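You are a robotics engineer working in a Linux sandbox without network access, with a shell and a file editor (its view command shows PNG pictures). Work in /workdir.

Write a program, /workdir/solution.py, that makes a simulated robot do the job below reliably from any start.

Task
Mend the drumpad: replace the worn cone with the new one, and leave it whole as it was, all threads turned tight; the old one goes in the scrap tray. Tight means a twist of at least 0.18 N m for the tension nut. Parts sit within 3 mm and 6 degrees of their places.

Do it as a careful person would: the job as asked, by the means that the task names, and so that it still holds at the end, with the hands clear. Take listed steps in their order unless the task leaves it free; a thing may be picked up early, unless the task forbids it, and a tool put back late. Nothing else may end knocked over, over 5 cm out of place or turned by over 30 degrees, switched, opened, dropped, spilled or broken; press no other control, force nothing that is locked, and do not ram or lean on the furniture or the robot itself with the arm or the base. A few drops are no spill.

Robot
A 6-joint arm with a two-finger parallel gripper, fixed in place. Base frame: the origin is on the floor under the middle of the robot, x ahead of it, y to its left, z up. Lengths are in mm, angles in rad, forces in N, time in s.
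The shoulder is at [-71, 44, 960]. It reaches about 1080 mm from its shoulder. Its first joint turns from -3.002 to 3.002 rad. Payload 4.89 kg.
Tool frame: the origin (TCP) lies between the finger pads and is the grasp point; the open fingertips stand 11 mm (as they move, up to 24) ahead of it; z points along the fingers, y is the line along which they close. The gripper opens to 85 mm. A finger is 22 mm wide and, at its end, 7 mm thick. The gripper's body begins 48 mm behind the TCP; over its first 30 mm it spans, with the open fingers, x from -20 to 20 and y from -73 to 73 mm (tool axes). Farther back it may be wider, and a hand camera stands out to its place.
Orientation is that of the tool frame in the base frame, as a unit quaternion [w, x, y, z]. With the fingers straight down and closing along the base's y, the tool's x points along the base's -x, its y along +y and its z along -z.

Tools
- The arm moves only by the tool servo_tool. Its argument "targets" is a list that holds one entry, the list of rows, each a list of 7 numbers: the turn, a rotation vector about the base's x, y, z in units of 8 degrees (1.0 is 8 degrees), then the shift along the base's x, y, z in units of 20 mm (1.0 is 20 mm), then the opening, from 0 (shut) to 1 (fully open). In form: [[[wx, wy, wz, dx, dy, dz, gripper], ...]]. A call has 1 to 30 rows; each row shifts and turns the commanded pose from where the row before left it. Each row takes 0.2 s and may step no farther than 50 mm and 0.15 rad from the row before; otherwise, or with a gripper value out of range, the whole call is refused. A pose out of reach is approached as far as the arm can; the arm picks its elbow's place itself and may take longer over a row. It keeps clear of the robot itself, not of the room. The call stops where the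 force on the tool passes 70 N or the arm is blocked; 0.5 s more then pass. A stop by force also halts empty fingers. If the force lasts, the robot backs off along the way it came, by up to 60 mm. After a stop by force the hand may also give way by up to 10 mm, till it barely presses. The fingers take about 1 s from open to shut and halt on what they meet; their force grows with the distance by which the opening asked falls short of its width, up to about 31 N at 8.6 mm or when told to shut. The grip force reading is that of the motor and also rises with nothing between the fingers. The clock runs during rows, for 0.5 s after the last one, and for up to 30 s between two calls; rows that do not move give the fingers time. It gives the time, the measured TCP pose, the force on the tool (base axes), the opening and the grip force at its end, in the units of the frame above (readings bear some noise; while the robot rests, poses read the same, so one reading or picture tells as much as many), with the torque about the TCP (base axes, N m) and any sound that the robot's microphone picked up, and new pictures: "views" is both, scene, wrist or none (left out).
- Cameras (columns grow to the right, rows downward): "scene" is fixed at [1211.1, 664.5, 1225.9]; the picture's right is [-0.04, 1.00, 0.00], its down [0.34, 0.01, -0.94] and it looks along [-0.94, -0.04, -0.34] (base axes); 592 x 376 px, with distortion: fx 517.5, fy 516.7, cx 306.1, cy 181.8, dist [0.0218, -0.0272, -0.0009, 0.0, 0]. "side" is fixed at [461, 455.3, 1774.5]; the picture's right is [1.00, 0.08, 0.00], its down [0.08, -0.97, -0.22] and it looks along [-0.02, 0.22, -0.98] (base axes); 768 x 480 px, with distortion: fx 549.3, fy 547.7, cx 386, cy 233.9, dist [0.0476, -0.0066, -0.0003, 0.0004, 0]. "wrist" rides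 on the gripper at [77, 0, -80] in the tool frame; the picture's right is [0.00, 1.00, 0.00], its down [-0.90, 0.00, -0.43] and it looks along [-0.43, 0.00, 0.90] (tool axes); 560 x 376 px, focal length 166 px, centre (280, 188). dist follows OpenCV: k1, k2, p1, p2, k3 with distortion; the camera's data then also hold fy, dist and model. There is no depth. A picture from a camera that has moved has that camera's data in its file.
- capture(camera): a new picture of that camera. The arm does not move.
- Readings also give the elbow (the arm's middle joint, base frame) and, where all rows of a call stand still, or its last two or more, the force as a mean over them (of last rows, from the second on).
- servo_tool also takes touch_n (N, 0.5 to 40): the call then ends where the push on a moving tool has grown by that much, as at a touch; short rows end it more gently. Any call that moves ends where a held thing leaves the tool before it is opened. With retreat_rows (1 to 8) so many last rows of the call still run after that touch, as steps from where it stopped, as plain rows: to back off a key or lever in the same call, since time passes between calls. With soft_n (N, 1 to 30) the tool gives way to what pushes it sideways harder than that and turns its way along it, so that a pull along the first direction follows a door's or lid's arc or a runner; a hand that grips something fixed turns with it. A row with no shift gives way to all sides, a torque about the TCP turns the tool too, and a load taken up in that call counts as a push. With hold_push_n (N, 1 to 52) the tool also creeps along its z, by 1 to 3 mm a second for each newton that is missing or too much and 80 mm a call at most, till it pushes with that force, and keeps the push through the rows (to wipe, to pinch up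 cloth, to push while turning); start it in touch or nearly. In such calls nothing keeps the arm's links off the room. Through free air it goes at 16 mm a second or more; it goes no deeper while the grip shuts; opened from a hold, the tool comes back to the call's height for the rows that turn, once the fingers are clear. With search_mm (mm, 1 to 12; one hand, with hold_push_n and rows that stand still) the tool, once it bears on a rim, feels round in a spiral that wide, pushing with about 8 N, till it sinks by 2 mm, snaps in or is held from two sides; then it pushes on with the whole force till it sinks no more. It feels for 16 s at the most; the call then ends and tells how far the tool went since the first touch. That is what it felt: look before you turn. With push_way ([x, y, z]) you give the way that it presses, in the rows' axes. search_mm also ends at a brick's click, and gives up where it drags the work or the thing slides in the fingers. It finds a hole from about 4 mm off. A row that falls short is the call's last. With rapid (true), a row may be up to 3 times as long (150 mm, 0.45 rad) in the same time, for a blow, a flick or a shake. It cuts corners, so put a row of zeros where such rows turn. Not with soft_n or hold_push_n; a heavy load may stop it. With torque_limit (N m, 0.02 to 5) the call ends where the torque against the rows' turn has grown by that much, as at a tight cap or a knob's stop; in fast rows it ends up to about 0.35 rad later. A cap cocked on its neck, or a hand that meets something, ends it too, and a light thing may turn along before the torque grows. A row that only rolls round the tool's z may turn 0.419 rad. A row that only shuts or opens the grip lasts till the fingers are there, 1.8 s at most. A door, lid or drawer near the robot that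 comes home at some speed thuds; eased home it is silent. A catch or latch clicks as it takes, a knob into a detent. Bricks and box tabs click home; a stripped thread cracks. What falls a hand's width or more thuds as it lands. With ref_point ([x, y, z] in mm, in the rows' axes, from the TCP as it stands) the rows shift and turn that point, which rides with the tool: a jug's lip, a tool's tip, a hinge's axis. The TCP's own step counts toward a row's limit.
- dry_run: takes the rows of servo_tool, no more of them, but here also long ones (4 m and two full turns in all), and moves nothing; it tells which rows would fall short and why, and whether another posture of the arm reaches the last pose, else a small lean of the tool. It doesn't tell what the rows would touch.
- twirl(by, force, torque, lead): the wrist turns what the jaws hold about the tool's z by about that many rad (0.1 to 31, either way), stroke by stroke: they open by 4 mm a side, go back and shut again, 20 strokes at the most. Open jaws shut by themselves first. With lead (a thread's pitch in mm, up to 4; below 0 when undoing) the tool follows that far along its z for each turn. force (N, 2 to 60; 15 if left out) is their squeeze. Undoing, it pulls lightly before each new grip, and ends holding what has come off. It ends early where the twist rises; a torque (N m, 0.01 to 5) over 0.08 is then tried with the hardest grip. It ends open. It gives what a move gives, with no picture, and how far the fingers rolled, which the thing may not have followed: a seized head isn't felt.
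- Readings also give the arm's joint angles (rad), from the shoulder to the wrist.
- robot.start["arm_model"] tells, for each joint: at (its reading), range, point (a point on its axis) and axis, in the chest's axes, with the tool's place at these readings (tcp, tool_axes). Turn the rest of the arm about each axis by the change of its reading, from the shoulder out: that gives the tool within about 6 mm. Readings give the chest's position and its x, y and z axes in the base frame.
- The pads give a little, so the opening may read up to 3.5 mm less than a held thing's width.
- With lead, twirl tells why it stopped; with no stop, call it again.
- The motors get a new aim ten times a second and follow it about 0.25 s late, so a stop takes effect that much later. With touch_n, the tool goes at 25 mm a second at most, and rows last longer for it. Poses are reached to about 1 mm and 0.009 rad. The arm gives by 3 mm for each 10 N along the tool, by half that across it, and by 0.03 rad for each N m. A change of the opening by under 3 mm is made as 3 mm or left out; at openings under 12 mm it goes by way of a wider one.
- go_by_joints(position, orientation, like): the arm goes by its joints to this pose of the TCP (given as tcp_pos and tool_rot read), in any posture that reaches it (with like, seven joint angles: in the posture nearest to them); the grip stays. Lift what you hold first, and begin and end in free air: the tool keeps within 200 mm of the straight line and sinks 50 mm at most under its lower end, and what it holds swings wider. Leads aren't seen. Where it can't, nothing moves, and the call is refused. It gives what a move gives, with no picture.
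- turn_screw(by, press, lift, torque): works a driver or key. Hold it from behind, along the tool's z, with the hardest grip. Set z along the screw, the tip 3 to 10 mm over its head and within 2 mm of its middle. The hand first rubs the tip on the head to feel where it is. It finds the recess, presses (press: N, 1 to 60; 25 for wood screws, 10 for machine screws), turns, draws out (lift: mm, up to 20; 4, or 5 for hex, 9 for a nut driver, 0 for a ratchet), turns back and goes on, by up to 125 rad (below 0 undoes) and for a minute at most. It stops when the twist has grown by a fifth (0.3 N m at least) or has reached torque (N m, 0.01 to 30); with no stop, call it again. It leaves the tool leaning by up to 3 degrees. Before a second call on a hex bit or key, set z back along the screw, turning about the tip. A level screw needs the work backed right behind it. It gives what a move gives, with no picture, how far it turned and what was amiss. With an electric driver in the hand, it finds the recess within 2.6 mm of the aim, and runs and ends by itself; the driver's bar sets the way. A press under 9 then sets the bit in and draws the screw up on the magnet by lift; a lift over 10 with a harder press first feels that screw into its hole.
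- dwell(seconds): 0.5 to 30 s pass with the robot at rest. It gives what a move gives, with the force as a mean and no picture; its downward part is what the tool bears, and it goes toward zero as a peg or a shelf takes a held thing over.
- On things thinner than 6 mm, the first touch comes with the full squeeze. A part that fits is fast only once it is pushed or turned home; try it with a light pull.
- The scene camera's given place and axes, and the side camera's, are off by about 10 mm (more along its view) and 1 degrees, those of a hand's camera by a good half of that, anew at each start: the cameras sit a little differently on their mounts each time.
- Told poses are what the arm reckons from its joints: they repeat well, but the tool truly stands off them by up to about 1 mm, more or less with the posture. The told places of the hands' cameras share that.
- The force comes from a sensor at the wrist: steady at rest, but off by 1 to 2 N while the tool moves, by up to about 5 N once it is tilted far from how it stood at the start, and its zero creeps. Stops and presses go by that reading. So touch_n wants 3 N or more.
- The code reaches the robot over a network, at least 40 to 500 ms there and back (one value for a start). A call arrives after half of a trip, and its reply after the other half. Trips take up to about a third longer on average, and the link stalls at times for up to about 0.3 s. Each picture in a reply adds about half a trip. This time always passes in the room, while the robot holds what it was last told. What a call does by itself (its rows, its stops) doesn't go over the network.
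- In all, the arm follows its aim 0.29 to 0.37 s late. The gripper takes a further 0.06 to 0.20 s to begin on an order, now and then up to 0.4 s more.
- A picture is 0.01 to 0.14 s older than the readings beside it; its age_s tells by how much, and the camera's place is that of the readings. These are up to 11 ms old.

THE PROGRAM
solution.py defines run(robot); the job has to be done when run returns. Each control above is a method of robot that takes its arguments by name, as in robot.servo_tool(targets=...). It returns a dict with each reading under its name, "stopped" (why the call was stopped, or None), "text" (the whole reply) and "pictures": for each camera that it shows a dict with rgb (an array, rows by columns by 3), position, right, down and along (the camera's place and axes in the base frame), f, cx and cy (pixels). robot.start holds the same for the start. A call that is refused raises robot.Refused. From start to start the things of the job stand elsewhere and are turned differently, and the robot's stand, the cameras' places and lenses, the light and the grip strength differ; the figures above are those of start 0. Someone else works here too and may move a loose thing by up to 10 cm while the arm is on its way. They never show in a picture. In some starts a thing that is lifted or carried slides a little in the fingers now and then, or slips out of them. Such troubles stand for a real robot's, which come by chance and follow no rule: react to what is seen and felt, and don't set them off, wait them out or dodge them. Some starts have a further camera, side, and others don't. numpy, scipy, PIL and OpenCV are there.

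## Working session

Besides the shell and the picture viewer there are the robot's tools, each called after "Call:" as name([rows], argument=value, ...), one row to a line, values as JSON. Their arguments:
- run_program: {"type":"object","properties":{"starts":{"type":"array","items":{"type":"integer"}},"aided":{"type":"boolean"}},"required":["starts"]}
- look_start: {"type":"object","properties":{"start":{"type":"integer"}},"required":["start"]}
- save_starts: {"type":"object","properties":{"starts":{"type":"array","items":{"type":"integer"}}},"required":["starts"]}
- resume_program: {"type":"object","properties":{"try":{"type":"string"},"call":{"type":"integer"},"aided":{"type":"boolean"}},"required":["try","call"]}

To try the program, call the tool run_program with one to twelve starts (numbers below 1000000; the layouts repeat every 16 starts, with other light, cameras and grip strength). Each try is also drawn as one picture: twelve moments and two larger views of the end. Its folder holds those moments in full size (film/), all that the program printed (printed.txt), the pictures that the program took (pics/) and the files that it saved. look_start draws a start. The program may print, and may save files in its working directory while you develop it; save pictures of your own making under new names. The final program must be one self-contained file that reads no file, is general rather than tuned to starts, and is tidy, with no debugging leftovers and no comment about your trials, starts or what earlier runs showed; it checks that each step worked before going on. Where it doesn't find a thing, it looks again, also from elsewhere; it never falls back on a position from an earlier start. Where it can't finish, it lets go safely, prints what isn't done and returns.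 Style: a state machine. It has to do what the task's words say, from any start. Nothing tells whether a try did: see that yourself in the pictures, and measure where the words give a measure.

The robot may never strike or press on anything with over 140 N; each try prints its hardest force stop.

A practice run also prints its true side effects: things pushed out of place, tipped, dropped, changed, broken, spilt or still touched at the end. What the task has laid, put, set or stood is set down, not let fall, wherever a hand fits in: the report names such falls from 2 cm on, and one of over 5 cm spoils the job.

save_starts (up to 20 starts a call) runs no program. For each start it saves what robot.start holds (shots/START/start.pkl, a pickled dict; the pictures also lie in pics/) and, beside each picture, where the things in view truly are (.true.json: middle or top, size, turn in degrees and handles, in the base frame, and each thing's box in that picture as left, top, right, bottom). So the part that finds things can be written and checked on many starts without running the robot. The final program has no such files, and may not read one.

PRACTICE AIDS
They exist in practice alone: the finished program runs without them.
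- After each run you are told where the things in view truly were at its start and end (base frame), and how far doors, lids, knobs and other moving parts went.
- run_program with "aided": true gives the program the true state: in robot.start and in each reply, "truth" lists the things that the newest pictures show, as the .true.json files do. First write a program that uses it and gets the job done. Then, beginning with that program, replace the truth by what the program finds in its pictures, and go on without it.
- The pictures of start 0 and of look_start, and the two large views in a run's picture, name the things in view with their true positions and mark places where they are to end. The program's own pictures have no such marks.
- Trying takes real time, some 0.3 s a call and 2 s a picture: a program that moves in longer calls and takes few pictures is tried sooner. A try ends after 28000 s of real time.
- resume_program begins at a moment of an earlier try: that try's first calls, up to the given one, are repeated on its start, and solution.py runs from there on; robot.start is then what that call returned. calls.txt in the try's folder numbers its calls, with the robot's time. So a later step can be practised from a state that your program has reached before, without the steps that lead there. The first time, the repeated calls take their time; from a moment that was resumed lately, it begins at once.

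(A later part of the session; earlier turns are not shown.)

View /workdir/v/scenes0.png

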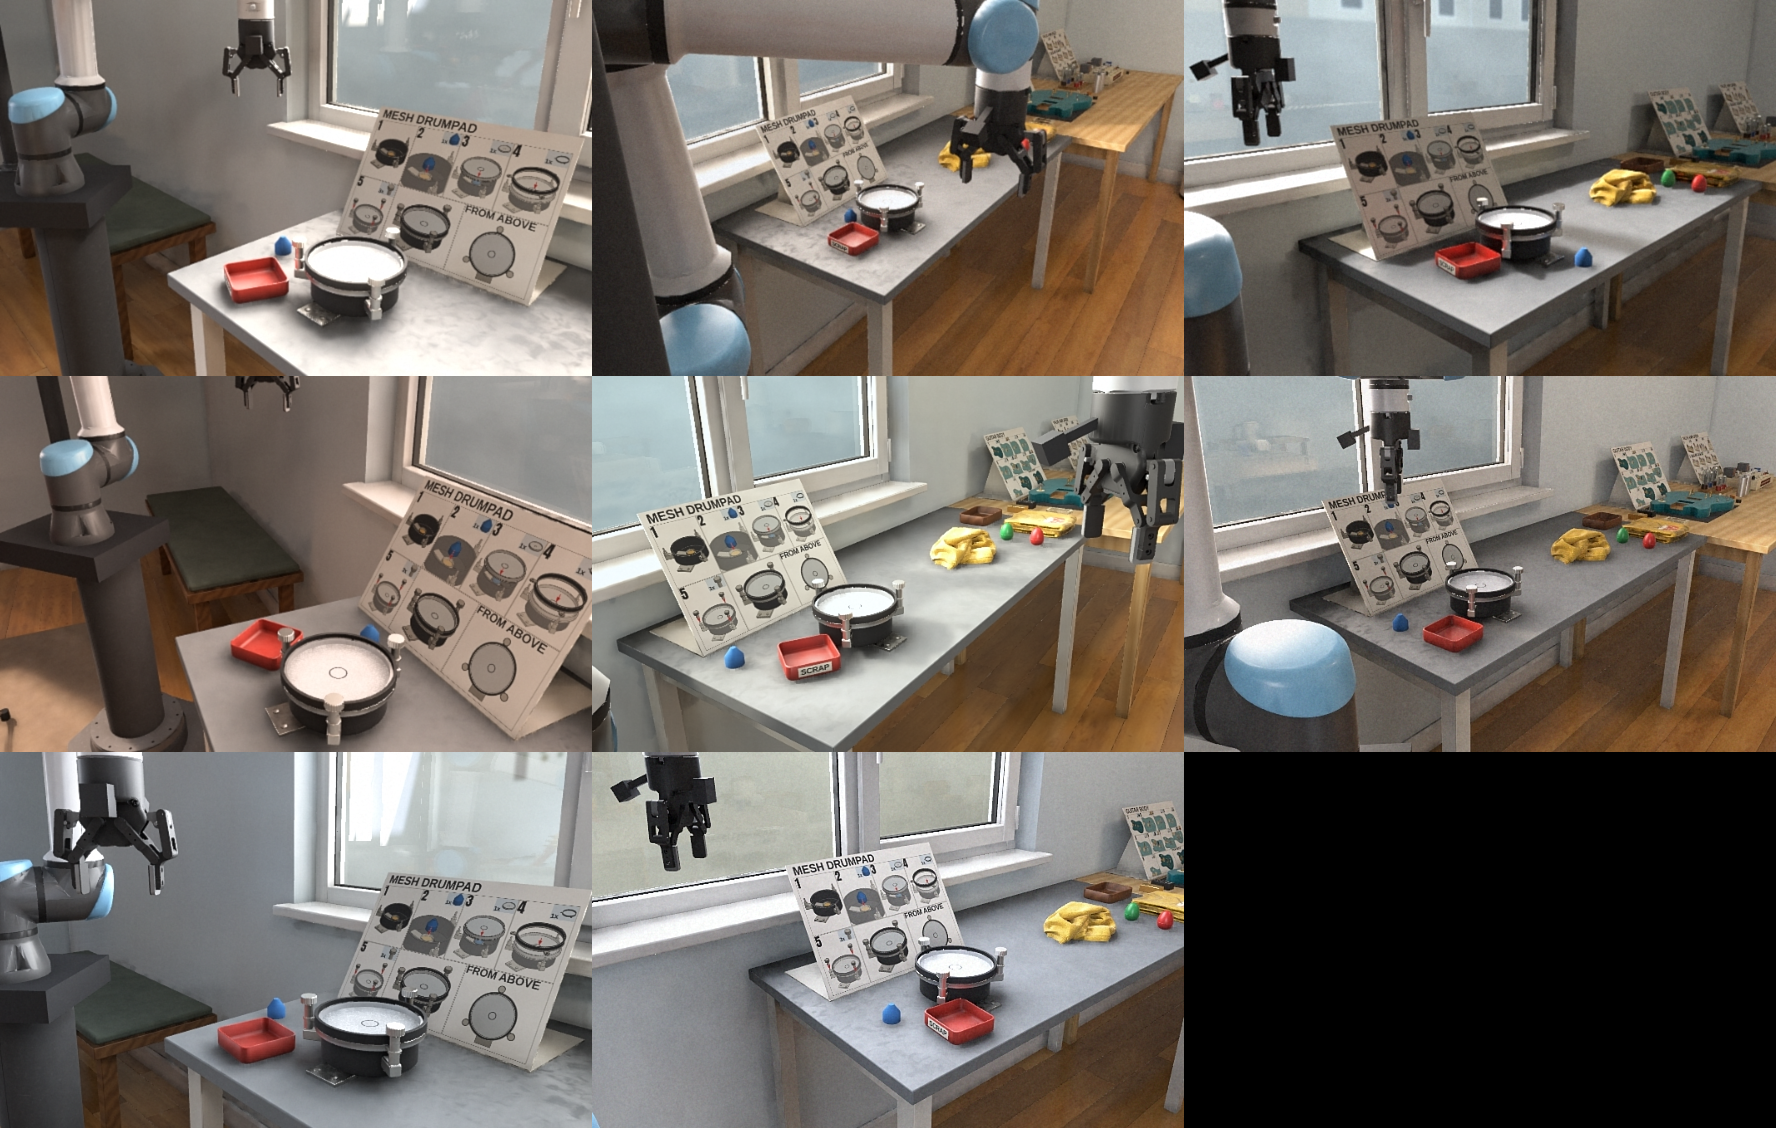

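View /workdir/v/scenes1.png

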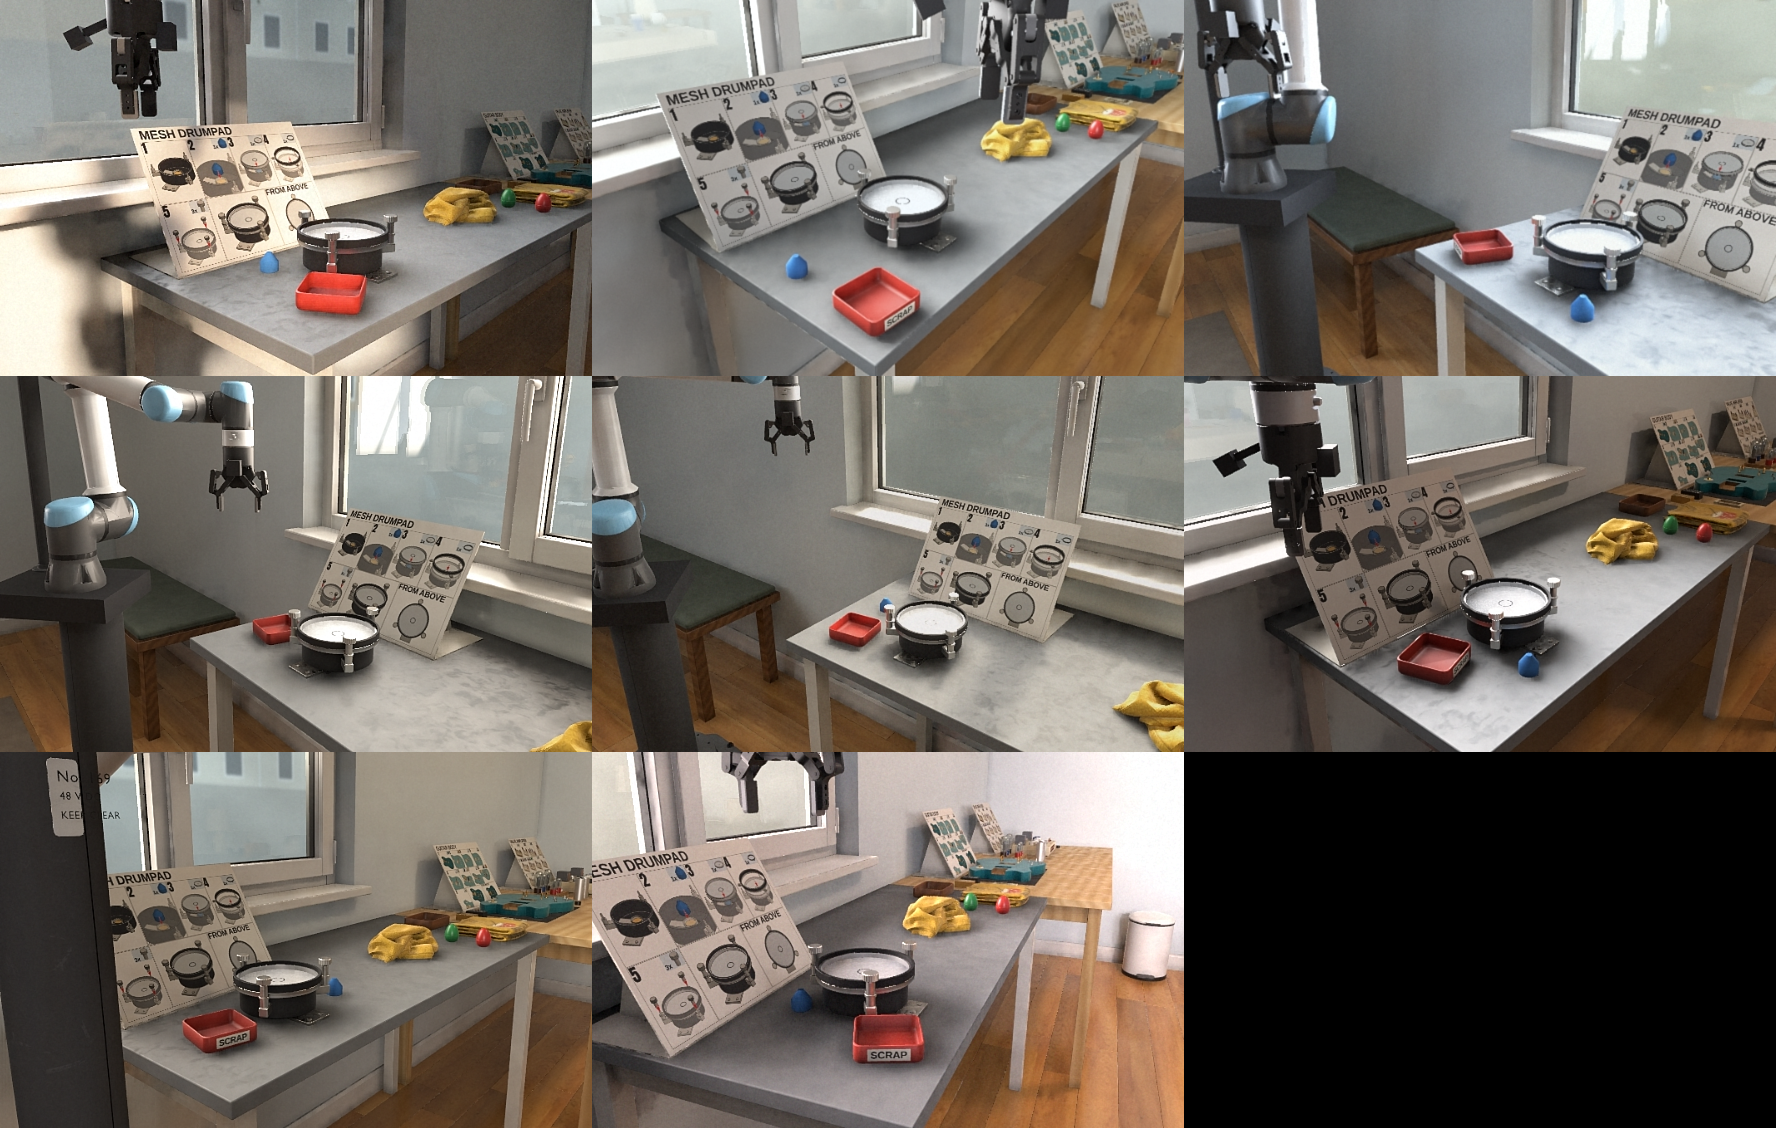

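View /workdir/v/a.png

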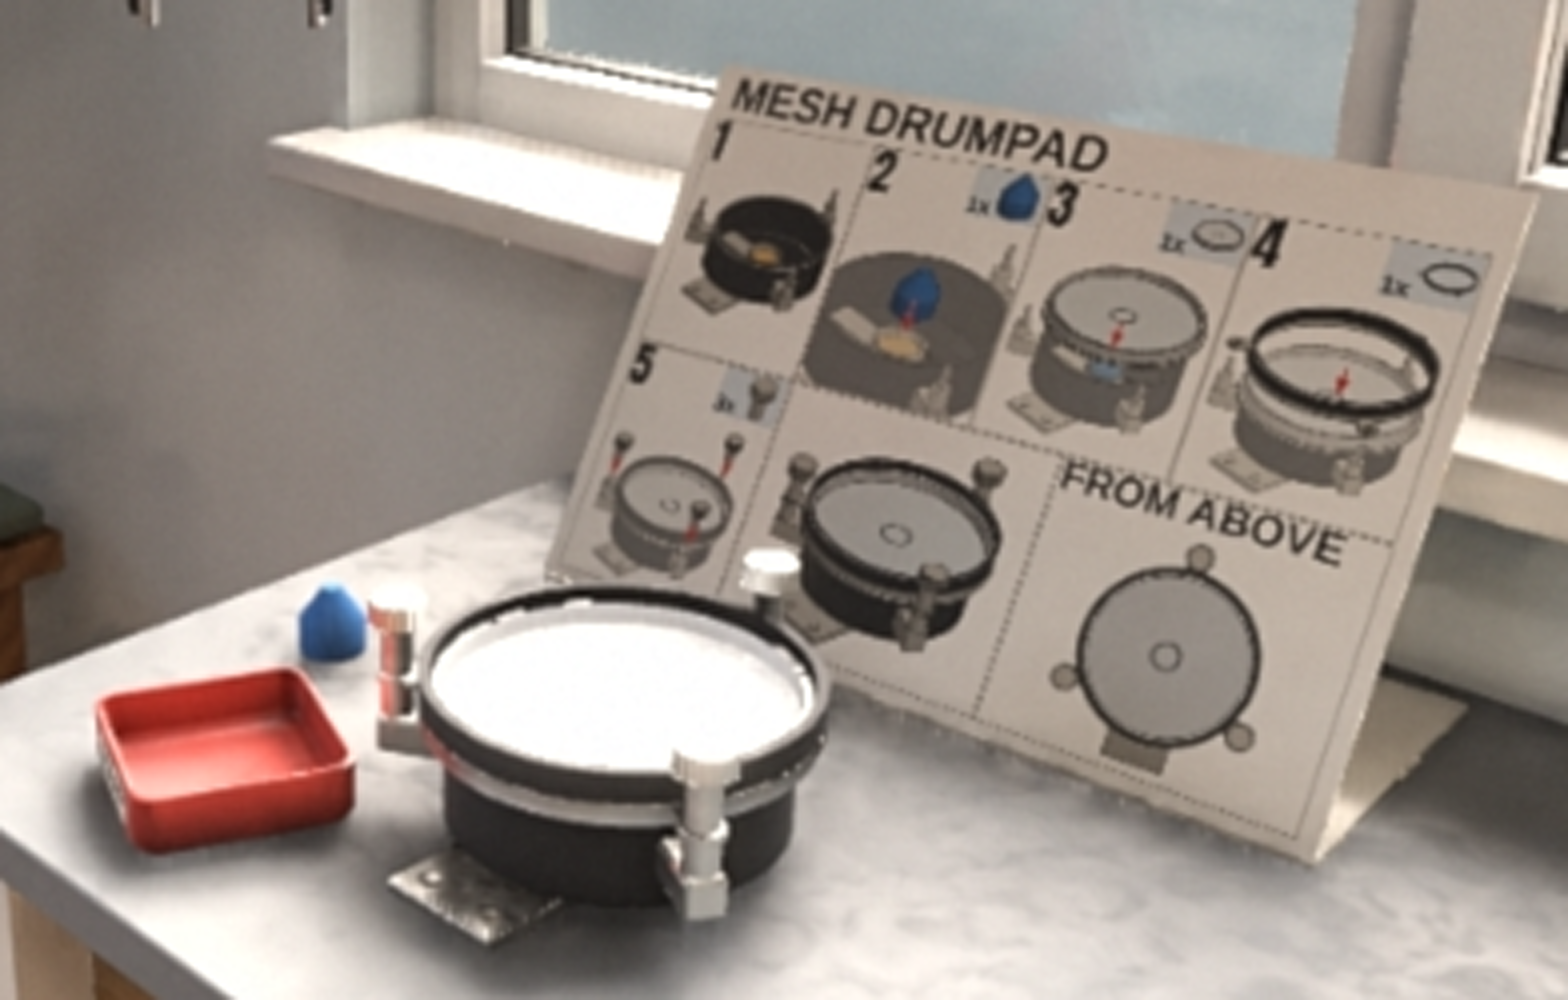

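```bash
cd /workdir; python3 -c "
import cv2, numpy as np
ims=[cv2.resize(cv2.imread(f'shots/{s}/pics/000_side.png'),(480,300),interpolation=cv2.INTER_AREA) for s in range(16)]
cv2.imwrite(f'v/sides.png',np.vstack([np.hstack(ims[i*4:i*4+4]) for i in range(4)]))
"
```

```text
(no output)
```

View /workdir/v/sides.png

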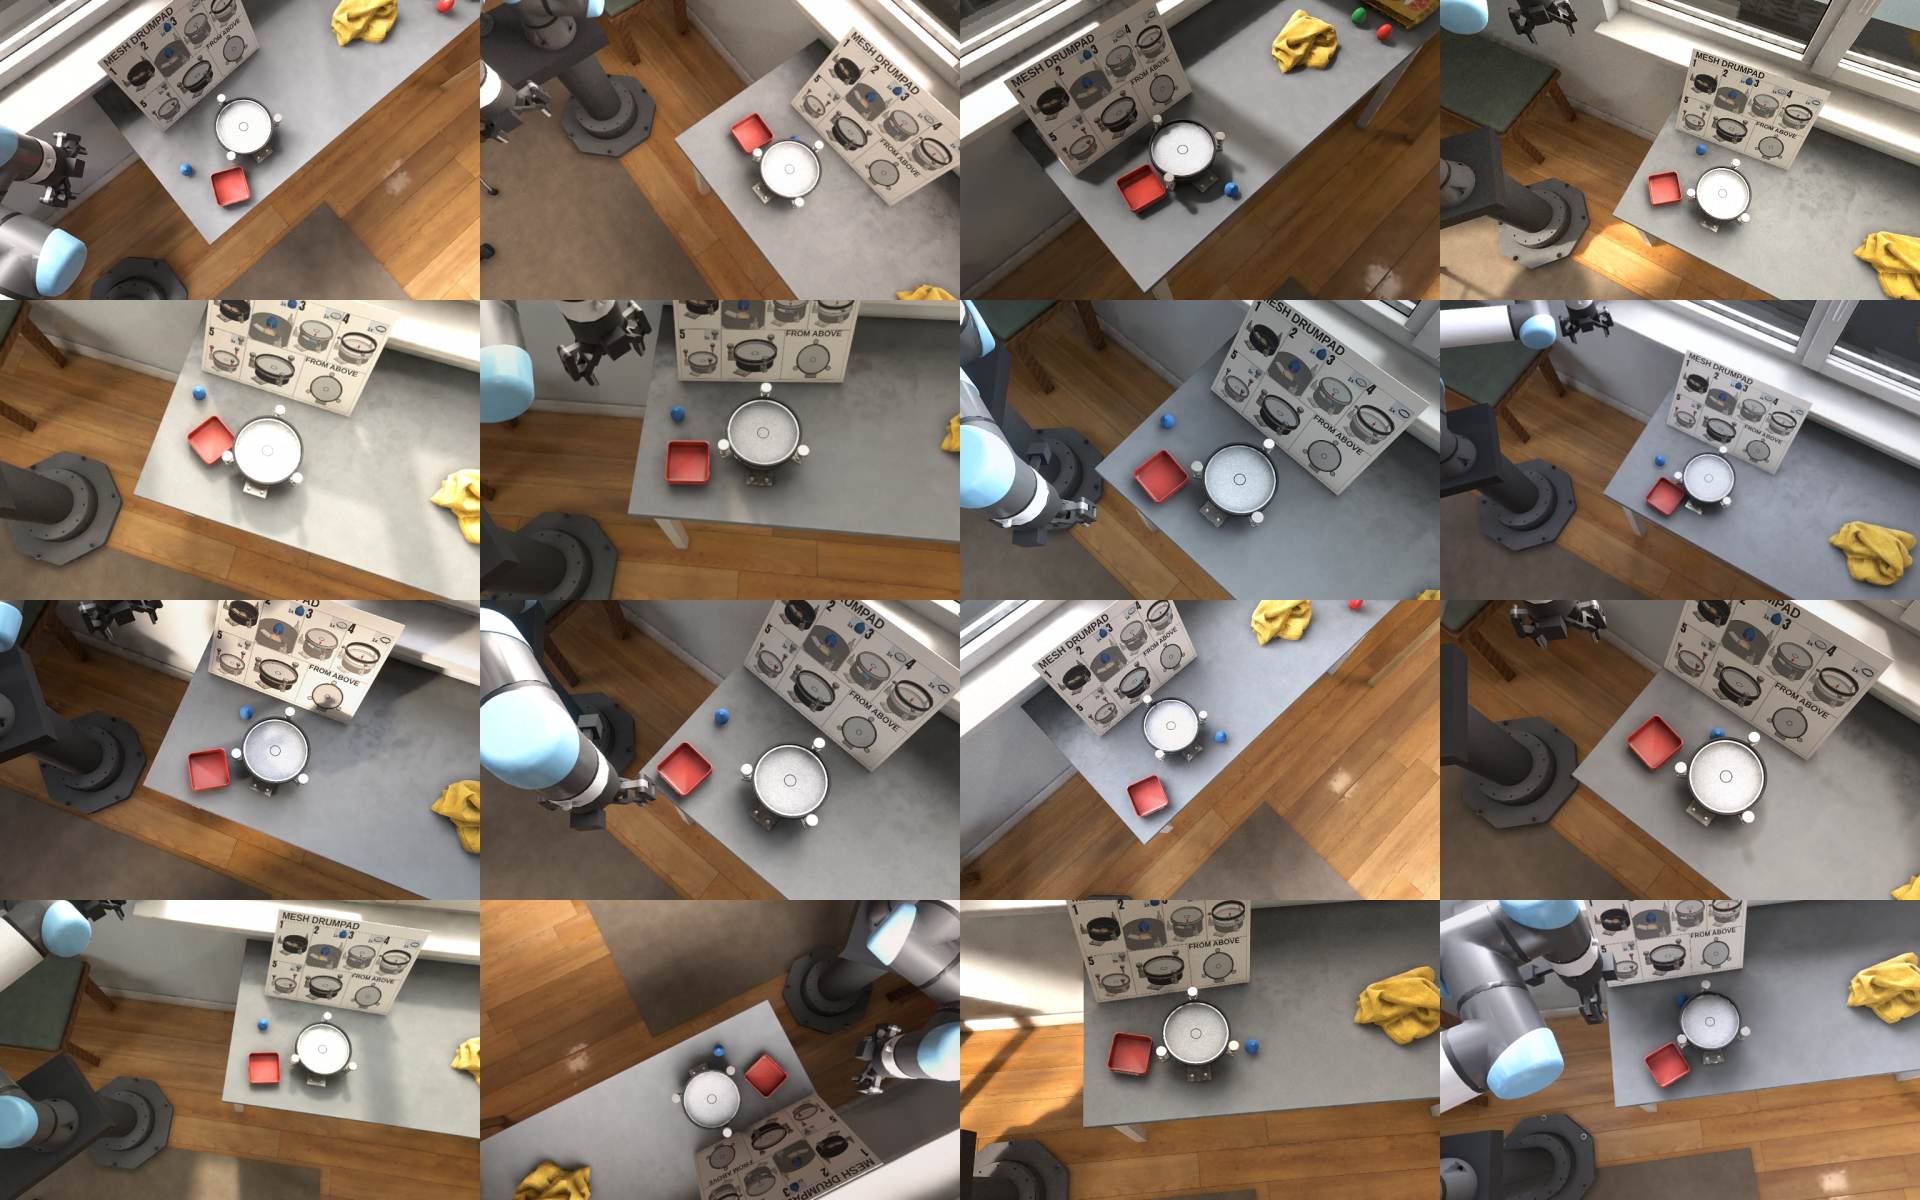

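```bash
cd /workdir; mkdir -p dev; cat > dev/lib.py <<'E'
import numpy as np, cv2, pickle
from scipy.spatial.transform import Rotation as Rot
def quat_R(q): return Rot.from_quat([q[1],q[2],q[3],q[0]]).as_matrix()
def Rz(a): return Rot.from_rotvec([0,0,a]).as_matrix()
def down(psi, lean=0.0, lean_dir=0.0):
    R=Rz(psi)@np.diag([1.,-1,-1])
    ax=np.array([np.sin(lean_dir),-np.cos(lean_dir),0])
    return Rot.from_rotvec(ax*lean).as_matrix()@R
class Arm:
    def __init__(s,robot):
        s.r=robot; s.take(robot.start); s.g=min(1,s.last['width']/85); s.n=0
    def take(s,o):
        s.last=o; s.p=np.array(o['tcp_pos'],float); s.R=quat_R(o['tool_rot']); return o
    def show(s,tag):
        o=s.last
        print(tag,'t',o['clock'],'p',o['tcp_pos'],'rv',np.round(Rot.from_matrix(s.R@np.diag([1.,-1,-1])).as_rotvec(),3),'F',o['wrist_force'],'T',o['wrist_torque'],'w',o['width'],o['finger_force'],'q',o['joint angles'],'stop',o['stopped'])
    def rows(s,p=None,R=None,g=None,step=30,astep=0.14,still=0,n=None):
        p=s.p if p is None else np.array(p,float); R=s.R if R is None else R
        if g is not None: s.g=g
        d=p-s.p; w=Rot.from_matrix(R@s.R.T).as_rotvec()
        n=n or max(1,int(np.ceil(max(np.linalg.norm(d)/step,np.linalg.norm(w)/astep))))
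        return [list(w/n/np.radians(8))+list(d/n/20)+[s.g]]*n+[[0]*6+[s.g]]*still
    def send(s,rows,**k):
        rows=[[float(v) for v in r] for r in rows]
        while len(rows)>30:
            s.take(s.r.servo_tool(targets=[rows[:30]])); rows=rows[30:]
        return s.take(s.r.servo_tool(targets=[rows],**k))
    def move(s,p=None,R=None,g=None,step=30,astep=0.14,still=0,n=None,**k):
        return s.send(s.rows(p,R,g,step,astep,still,n),**k)
    def grip(s,g,still=1,**k):
        s.g=g; return s.send([[0]*6+[g]]*still,**k)
    def snap(s,cam='wrist'):
        return s.r.capture(camera=cam)
def things(o,name): return [t for t in o['truth'] if t['name']==name]
E
cat > dev/e1.py <<'E'
def run(robot):
    a=Arm(robot)
    o=robot.start
    print(o['truth'])
    h=things(o,'mesh head')[0]; c=np.array(h['centre']); yaw=np.radians(h['yaw'])
    D=Rz(yaw)
    W=lambda x,y,z: np.array([c[0],c[1],0])+D@np.array([x,y,z])
    a.move(W(-100,-50,1000),down(yaw+np.pi),views='wrist'); a.show('a'); print(a.last['text'])
    a.move(W(30,0,930),down(yaw+np.pi),views='wrist'); a.show('b')
    a.move(W(40,0,870),down(yaw+np.pi),views='wrist'); a.show('c')
    a.move(W(-60,-30,870),down(yaw+np.pi),views='wrist'); a.show('d')
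    a.move(W(0,-100,870),down(yaw+np.pi*1.5),views='wrist'); a.show('e')
    a.move(W(0,-150,810),down(yaw+np.pi*1.5),views='wrist'); a.show('f')
    a.move(W(-80,-130,830),down(yaw+np.pi*1.5,0.6,yaw+np.pi/2),views='wrist'); a.show('g')
    a.move(W(-80,-130,900),down(yaw+np.pi*1.5)); a.show('g')
    a.move(W(-86.6,-50,850),down(yaw+np.pi*1.5),views='wrist'); a.show('h')
    a.grip(0,views='wrist'); a.show('i')
    a.grip(0.5,views='wrist'); a.show('i')
    o=a.snap('side'); print(o['text'], o.keys())
    print(robot.dry_run(targets=[[[0,0,0,20,20,0,1]]])['text'])
E
cat dev/lib.py dev/e1.py > solution.py
```

```text
(no output)
```

Call:
run_program(starts=[5], aided=true)

```text
start 5: the program ran to its end; ended at 21 s after 13 calls; force stops 0; side effects: none; picture: runs/002_start5/film.png
truly, at the start (base frame, mm): new cone middle [105.0, 609.0, 758.0], turned 37.0 degrees; mesh head middle [294.0, 717.0, 800.0], turned 45.0 degrees; drum hoop middle [286.0, 725.0, 806.0], turned 45.0 degrees; tension nut middle [223.0, 788.0, 817.0], turned 45.0 degrees; tension nut middle [268.0, 620.0, 817.0], turned 45.0 degrees; tension nut middle [391.0, 743.0, 817.0], turned 45.0 degrees; scrap tray top [224.0, 548.0, 744.0], turned 139.0 degrees; scrap tray middle [224.0, 548.0, 755.0], turned 139.0 degrees; leaflet middle [96.0, 892.0, 873.0], turned 49.0 degrees
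truly, at the end (base frame, mm): new cone middle [105.0, 609.0, 758.0], turned 37.0 degrees; mesh head middle [294.0, 717.0, 800.0], turned 45.0 degrees; drum hoop middle [286.0, 725.0, 806.0], turned 45.0 degrees; tension nut middle [223.0, 788.0, 817.0], turned 45.0 degrees; tension nut middle [268.0, 620.0, 817.0], turned 45.0 degrees; tension nut middle [391.0, 743.0, 817.0], turned 45.0 degrees; scrap tray top [224.0, 548.0, 744.0], turned 139.0 degrees; scrap tray middle [224.0, 548.0, 755.0], turned 139.0 degrees; leaflet middle [96.0, 892.0, 873.0], turned 49.0 degrees
08 -2.356] F [-0.5, 0.6, 0.4] T [-0.1, -0.09, 0.0] w 85.3 0.0 q [1.047, 0.372, 0.0, 1.492, 1.859, 1.573, 0.262] stop None
clock: 2.1
tcp_pos: [258.9, 610.7, 999.9]
tool_rot: [-0.002, -0.383, 0.924, -0.003]
wrist_force: [-0.5, 0.6, 0.4]
wrist_torque: [-0.1, -0.09, 0.0]
width: 85.3
finger_force: 0.0
joint angles: [1.047, 0.372, 0.0, 1.492, 1.859, 1.573, 0.262]
elbow: [131.1, 136.8, 1355.9]
joints allow a turn about the tool's z of: [2.793, -3.316]
chest position: [0.0, -0.1, 960.1]
chest axes: [[1.0, -0.0001, 0.0], [0.0001, 1.0, 0.0], [0.0, 0.0, 1.0]]
b t 4.1 p [315.4, 738.6, 929.9] rv [-0.    -0.    -2.358] F [-1.0, 0.6, -0.3] T [-0.08, -0.17, 0.02] w 85.3 0.1 q [1.065, 0.752, 0.0, 1.073, 1.826, 1.571, 0.281] stop None
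c t 5.5 p [322.5, 745.0, 870.6] rv [-0.     0.003 -2.358] F [-0.5, 0.6, 0.1] T [-0.07, -0.08, 0.01] w 85.3 0.0 q [1.061, 0.82, 0.0, 1.11, 1.932, 1.571, 0.278] stop None
d t 7.1 p [272.8, 654.1, 869.7] rv [ 0.005  0.005 -2.358] F [-0.5, 0.4, 0.4] T [-0.05, -0.06, -0.01] w 85.3 0.0 q [1.059, 0.592, 0.0, 1.52, 2.117, 1.571, 0.276] stop None
e t 10.3 p [365.7, 645.1, 870.0] rv [ 0.     0.002 -0.778] F [-0.7, 0.7, 0.0] T [-0.12, -0.1, -0.01] w 85.3 0.1 q [0.939, 0.648, 0.0, 1.419, 2.068, 1.569, -1.424] stop None
f t 11.8 p [399.7, 610.3, 809.5] rv [ 0.     0.002 -0.789] F [-0.3, 1.0, 0.2] T [-0.15, -0.06, 0.01] w 85.3 0.0 q [0.869, 0.695, 0.0, 1.52, 2.213, 1.569, -1.484] stop None
g t 13.6 p [329.0, 568.7, 830.2] rv [ 0.242  0.562 -0.76 ] F [-0.2, 0.7, -0.2] T [0.01, -0.03, 0.03] w 85.3 0.1 q [0.686, 0.534, 0.0, 1.868, 2.342, 0.977, -1.689] stop None
g t 15.4 p [330.0, 569.3, 900.6] rv [-0.004  0.004 -0.789] F [-0.2, 0.2, 0.0] T [-0.03, -0.01, 0.0] w 85.3 0.0 q [0.913, 0.438, 0.0, 1.672, 2.105, 1.569, -1.442] stop None
h t 16.9 p [267.6, 620.1, 849.4] rv [-0.002 -0.006 -0.786] F [-0.2, 0.4, 0.4] T [-0.05, -0.03, 0.01] w 85.3 0.1 q [1.044, 0.553, 0.0, 1.644, 2.196, 1.578, -1.311] stop None
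i t 18.9 p [267.7, 620.2, 849.5] rv [-0.002 -0.004 -0.786] F [0.9, 1.3, 0.5] T [0.23, -0.27, -0.02] w 26.1 32.0 q [1.044, 0.553, 0.0, 1.644, 2.197, 1.576, -1.311] stop None
i t 20.4 p [267.5, 620.1, 849.3] rv [-0.002 -0.004 -0.786] F [-0.2, 0.5, 0.3] T [-0.07, -0.03, 0.01] w 42.9 0.1 q [1.044, 0.553, 0.0, 1.646, 2.197, 1.576, -1.311] stop None
taken dict_keys(['stopped', 'text', 'taken', 'truth', 'pictures'])
would fall short: row 1 (row 1: joint 3 at its end (1 is at the shoulder); short by 282.0 mm and 0.0 rad; no clear posture reaches the last pose from here)
```

```bash
cd /workdir; ls -R runs/002_start5 | head -70; cat runs/002_start5/calls.txt | cut -c1-200; head -c 1500 runs/002_start5/printed.txt; cat runs/002_start5/pics/001_wrist.json
```

```text
runs/002_start5:
calls.txt
film
film.png
pics
printed.txt
solution.py

runs/002_start5/film:
00_0s.png
01_0s.png
02_6s.png
03_6s.png
04_6s.png
05_12s.png
06_12s.png
07_17s.png
08_17s.png
09_17s.png
10_21s.png
11_21s.png

runs/002_start5/pics:
000_scene.json
000_scene.png
000_side.json
000_side.png
000_wrist.json
000_wrist.png
001_wrist.json
001_wrist.png
002_wrist.json
002_wrist.png
003_wrist.json
003_wrist.png
005_wrist.json
005_wrist.png
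006_wrist.json
006_wrist.png
007_wrist.json
007_wrist.png
009_wrist.json
009_wrist.png
011_wrist.json
011_wrist.png
013_wrist.json
013_wrist.png
014_wrist.json
014_wrist.png
015_side.json
015_side.png
1 2.1 s servo_tool
2 4.1 s servo_tool
3 5.5 s servo_tool
4 7.1 s servo_tool
5 10.3 s servo_tool
6 11.8 s servo_tool
7 13.6 s servo_tool
8 15.4 s servo_tool
9 16.9 s servo_tool
10 18.9 s servo_tool
11 20.4 s servo_tool
12 20.6 s capture
13 20.8 s dry_run
[{'name': 'new cone', 'centre': [105.0, 609.0, 758.0], 'size': [35.0, 35.0, 36.0], 'yaw': 37.0, 'tilt': 0, 'foot_top_z': [740.0, 775.0]}, {'name': 'mesh head', 'centre': [294.0, 717.0, 800.0], 'size': [171.0, 171.0, 17.0], 'yaw': 45.0, 'tilt': 0, 'foot_top_z': [792.0, 809.0]}, {'name': 'drum hoop', 'centre': [286.0, 725.0, 806.0], 'size': [192.0, 196.0, 20.0], 'yaw': 45.0, 'tilt': 0, 'foot_top_z': [796.0, 816.0]}, {'name': 'tension nut', 'centre': [223.0, 788.0, 817.0], 'size': [26.0, 26.0, 35.0], 'yaw': 45.0, 'tilt': 0, 'foot_top_z': [800.0, 835.0]}, {'name': 'tension nut', 'centre': [268.0, 620.0, 817.0], 'size': [26.0, 26.0, 35.0], 'yaw': 45.0, 'tilt': 0, 'foot_top_z': [800.0, 835.0]}, {'name': 'tension nut', 'centre': [391.0, 743.0, 817.0], 'size': [26.0, 26.0, 35.0], 'yaw': 45.0, 'tilt': 0, 'foot_top_z': [800.0, 835.0]}, {'name': 'scrap tray', 'top': [224.0, 548.0, 744.0], 'size': [94.0, 94.0], 'yaw': 139.0}, {'name': 'scrap tray', 'centre': [224.0, 548.0, 755.0], 'size': [100.0, 100.0, 30.0], 'yaw': 139.0, 'tilt': 0, 'foot_top_z': [740.0, 770.0]}, {'name': 'leaflet', 'centre': [96.0, 892.0, 873.0], 'size': [420.0, 193.0, 265.0], 'yaw': 49.0, 'tilt': 0, 'foot_top_z': [740.0, 1005.0]}]
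a t 2.1 p [258.9, 610.7, 999.9] rv [-0.005 -0.008 -2.356] F [-0.5, 0.6, 0.4] T [-0.1, -0.09, 0.0] w 85.3 0.0 q [1.047, 0.372, 0.0, 1.492, 1.859, 1.573, 0.262] stop None
clock: 2.1
tcp_pos: [258.9, 610.7, 999.9]
tool_rot: [-0.002, -0.383, 0.924, -0.003]
wrist_force: [-0.5, 0.6, 0.4]
wrist_to{"position": [204.2, 557.0, 1079.6], "right": [-0.708, 0.7063, -0.0018], "down": [0.6387, 0.6413, 0.4252], "along": [0.3014, 0.2998, -0.9051], "f": 165.8, "cx": 280.0, "cy": 188.0, "age_s": 0.038}
```

```bash
cd /workdir; cat > dev/mont.py <<'E'
import sys, cv2, numpy as np, glob
# usage: mont.py out cols scale files...
out,cols,sc=sys.argv[1],int(sys.argv[2]),float(sys.argv[3])
ims=[]
for f in sys.argv[4:]:
    crop=None
    if '@' in f: f,c=f.split('@'); crop=[int(v) for v in c.split(',')]
    im=cv2.imread(f)
    if crop: im=im[crop[1]:crop[3],crop[0]:crop[2]]
    im=cv2.resize(im,None,fx=sc,fy=sc,interpolation=cv2.INTER_CUBIC if sc>1 else cv2.INTER_AREA)
    cv2.putText(im,'/'.join(f.split('/')[-3::2])[:-4],(3,12),0,0.42,(0,255,0),1)
    ims.append(im)
h=max(i.shape[0] for i in ims); w=max(i.shape[1] for i in ims)
ims=[cv2.copyMakeBorder(i,0,h-i.shape[0],0,w-i.shape[1],0) for i in ims]
while len(ims)%cols: ims.append(np.zeros_like(ims[0]))
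cv2.imwrite(out,np.vstack([np.hstack(ims[i:i+cols]) for i in range(0,len(ims),cols)]))
E
P=runs/002_start5/pics; python3 dev/mont.py v/a.png 2 1.6 $P/001_wrist.png $P/002_wrist.png $P/003_wrist.png $P/005_wrist.png;  python3 dev/mont.py v/b.png 2 1.6 $P/006_wrist.png $P/007_wrist.png $P/009_wrist.png $P/013_wrist.png
```

```text
(no output)
```

View /workdir/v/a.png

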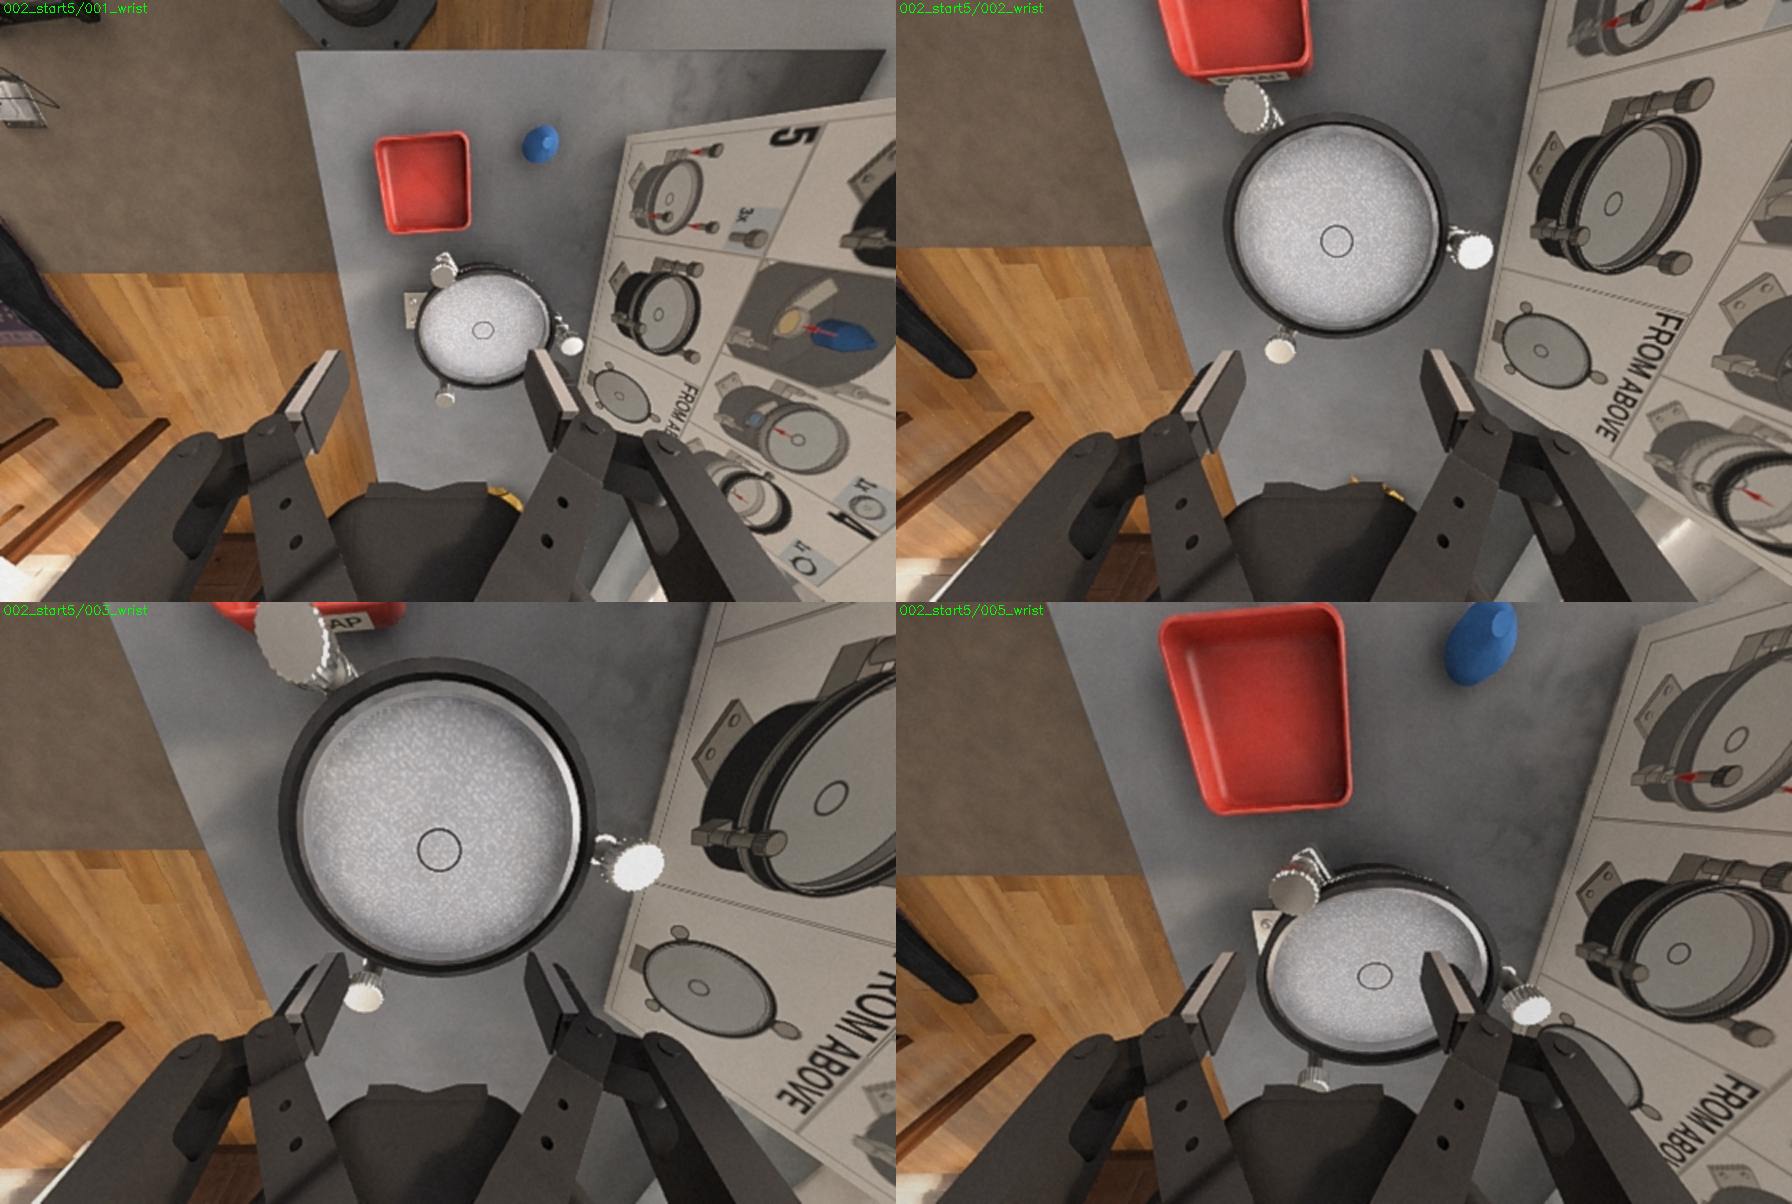

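View /workdir/v/b.png

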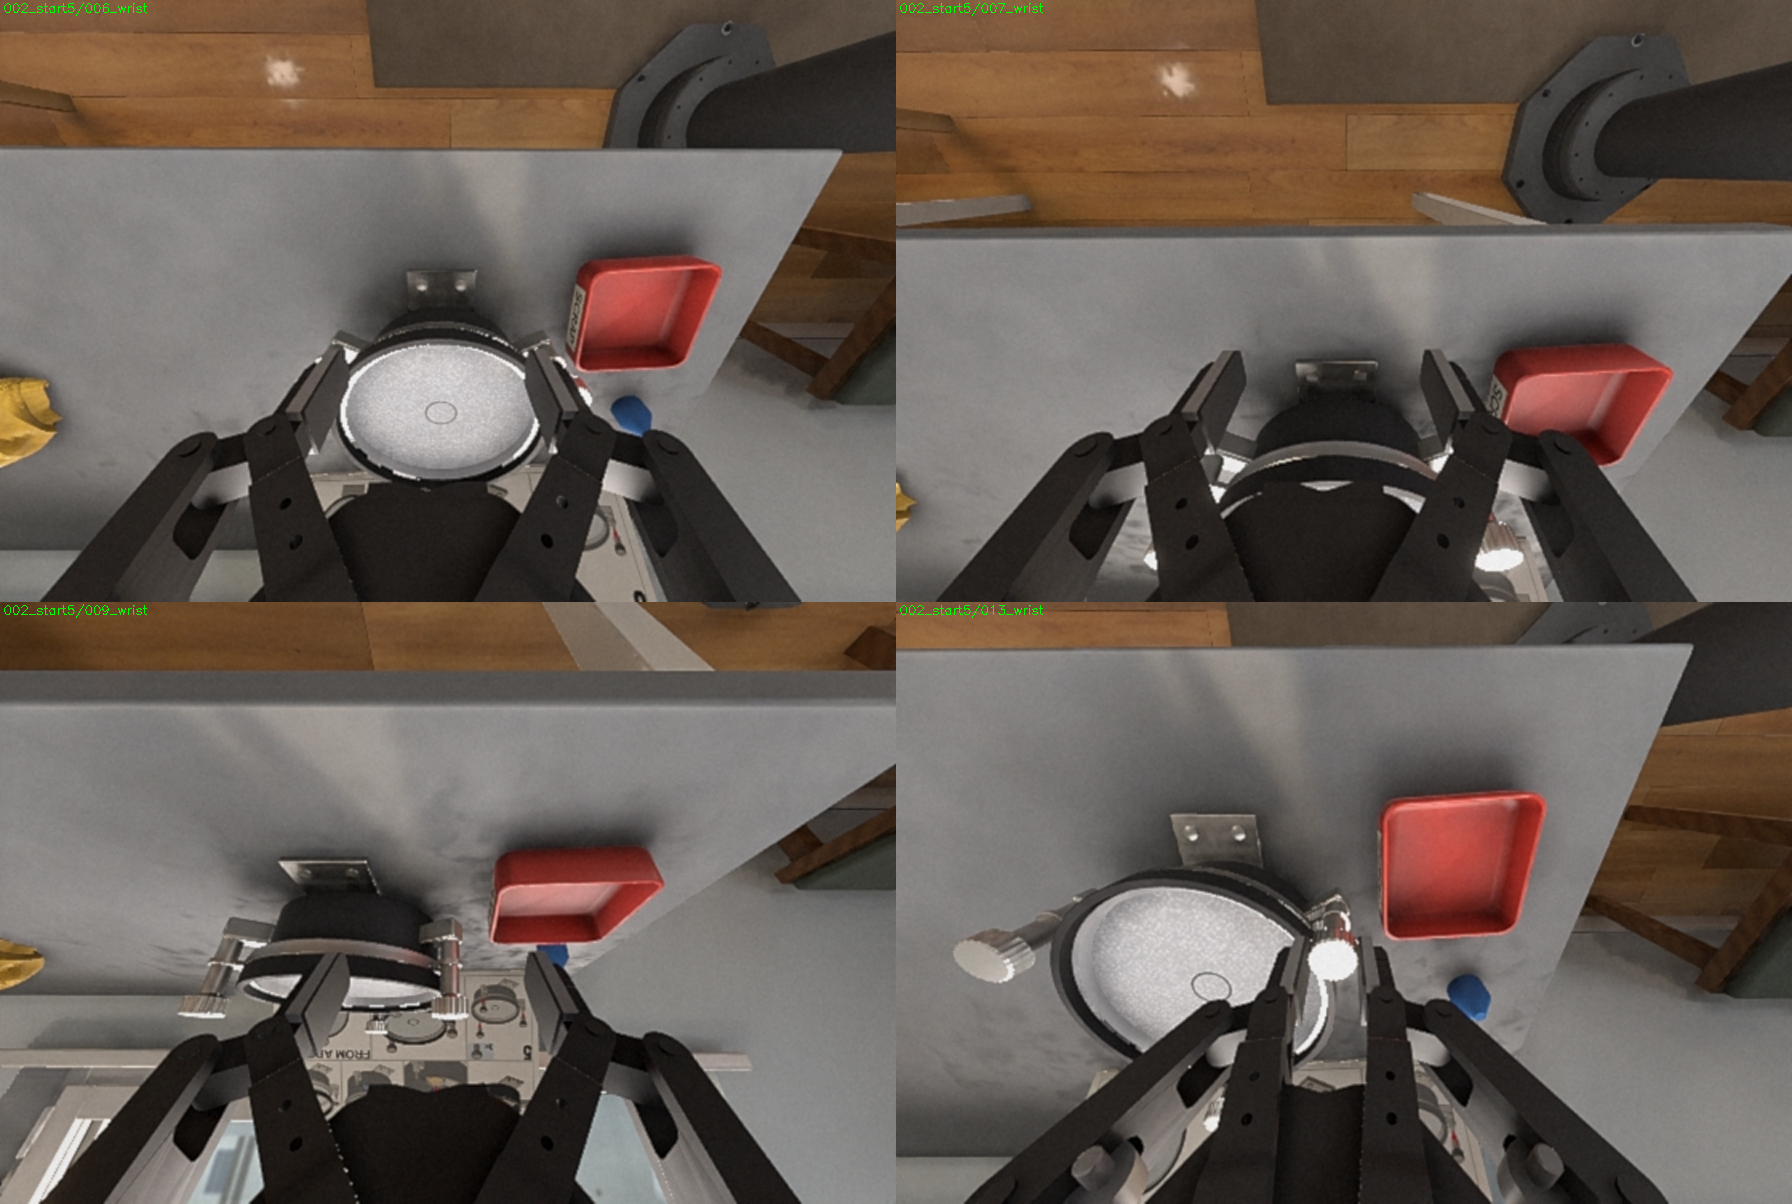

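```bash
cd /workdir; cat > dev/e2.py <<'E'
def run(robot):
    a=Arm(robot)
    o=robot.start
    h=things(o,'mesh head')[0]; c=np.array(h['centre']); yaw=np.radians(h['yaw'])
    D=Rz(yaw)
    W=lambda x,y,z: np.array([c[0],c[1],0])+D@np.array([x,y,z])
    nuts=[(-86.6,-50),(86.6,-50),(0,100)]
    parks=[(-60,-160),(0,-160),(60,-160)]
    R=down(yaw+np.pi)
    a.move(W(-100,-50,1000),R,g=0.6)
    for (x,y),(px,py) in zip(nuts,parks):
        a.move(W(x,y,900),R,g=0.6)
        a.move(W(x,y,844),R); a.move(W(x,y,844),R,views='wrist'); a.show('at')
        a.grip(0); a.show('shut')
        for k in range(4):
            o=a.take(robot.twirl(by=-12,force=30,lead=-1.0)); a.show('tw'); print(o['text'].split('chest axes')[0][-300:], '|||', o['text'].split('chest axes')[-1], {k:v for k,v in o.items() if k not in('text','truth','pictures')})
            o=a.snap(); print(things(o,'tension nut'))
            if a.last['width']<28: break
        a.g=0
        a.move(a.p+[0,0,40],step=10,views='wrist'); a.show('up'); print(things(a.last,'tension nut'))
        a.move(W(px,py,880),R)
        a.move(W(px,py,800),R)
        a.move(W(px,py,770),R,step=2,touch_n=3,views='wrist'); a.show('down'); print(things(a.last,'tension nut'))
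        a.grip(0.6)
        a.move(W(px,py,900),R,views='wrist'); a.show('left'); print(things(a.last,'tension nut'))
    a.move(W(30,0,930),R,g=1,views='wrist'); a.show('b')
    a.move(W(40,0,870),R,views='wrist'); a.show('c')
    a.move(W(-86,-50,850),R,views='wrist'); a.show('c')
    a.move(W(-50,-50,850),R,views='wrist'); a.show('c')
E
cat dev/lib.py dev/e2.py > solution.py
```

```text
(no output)
```

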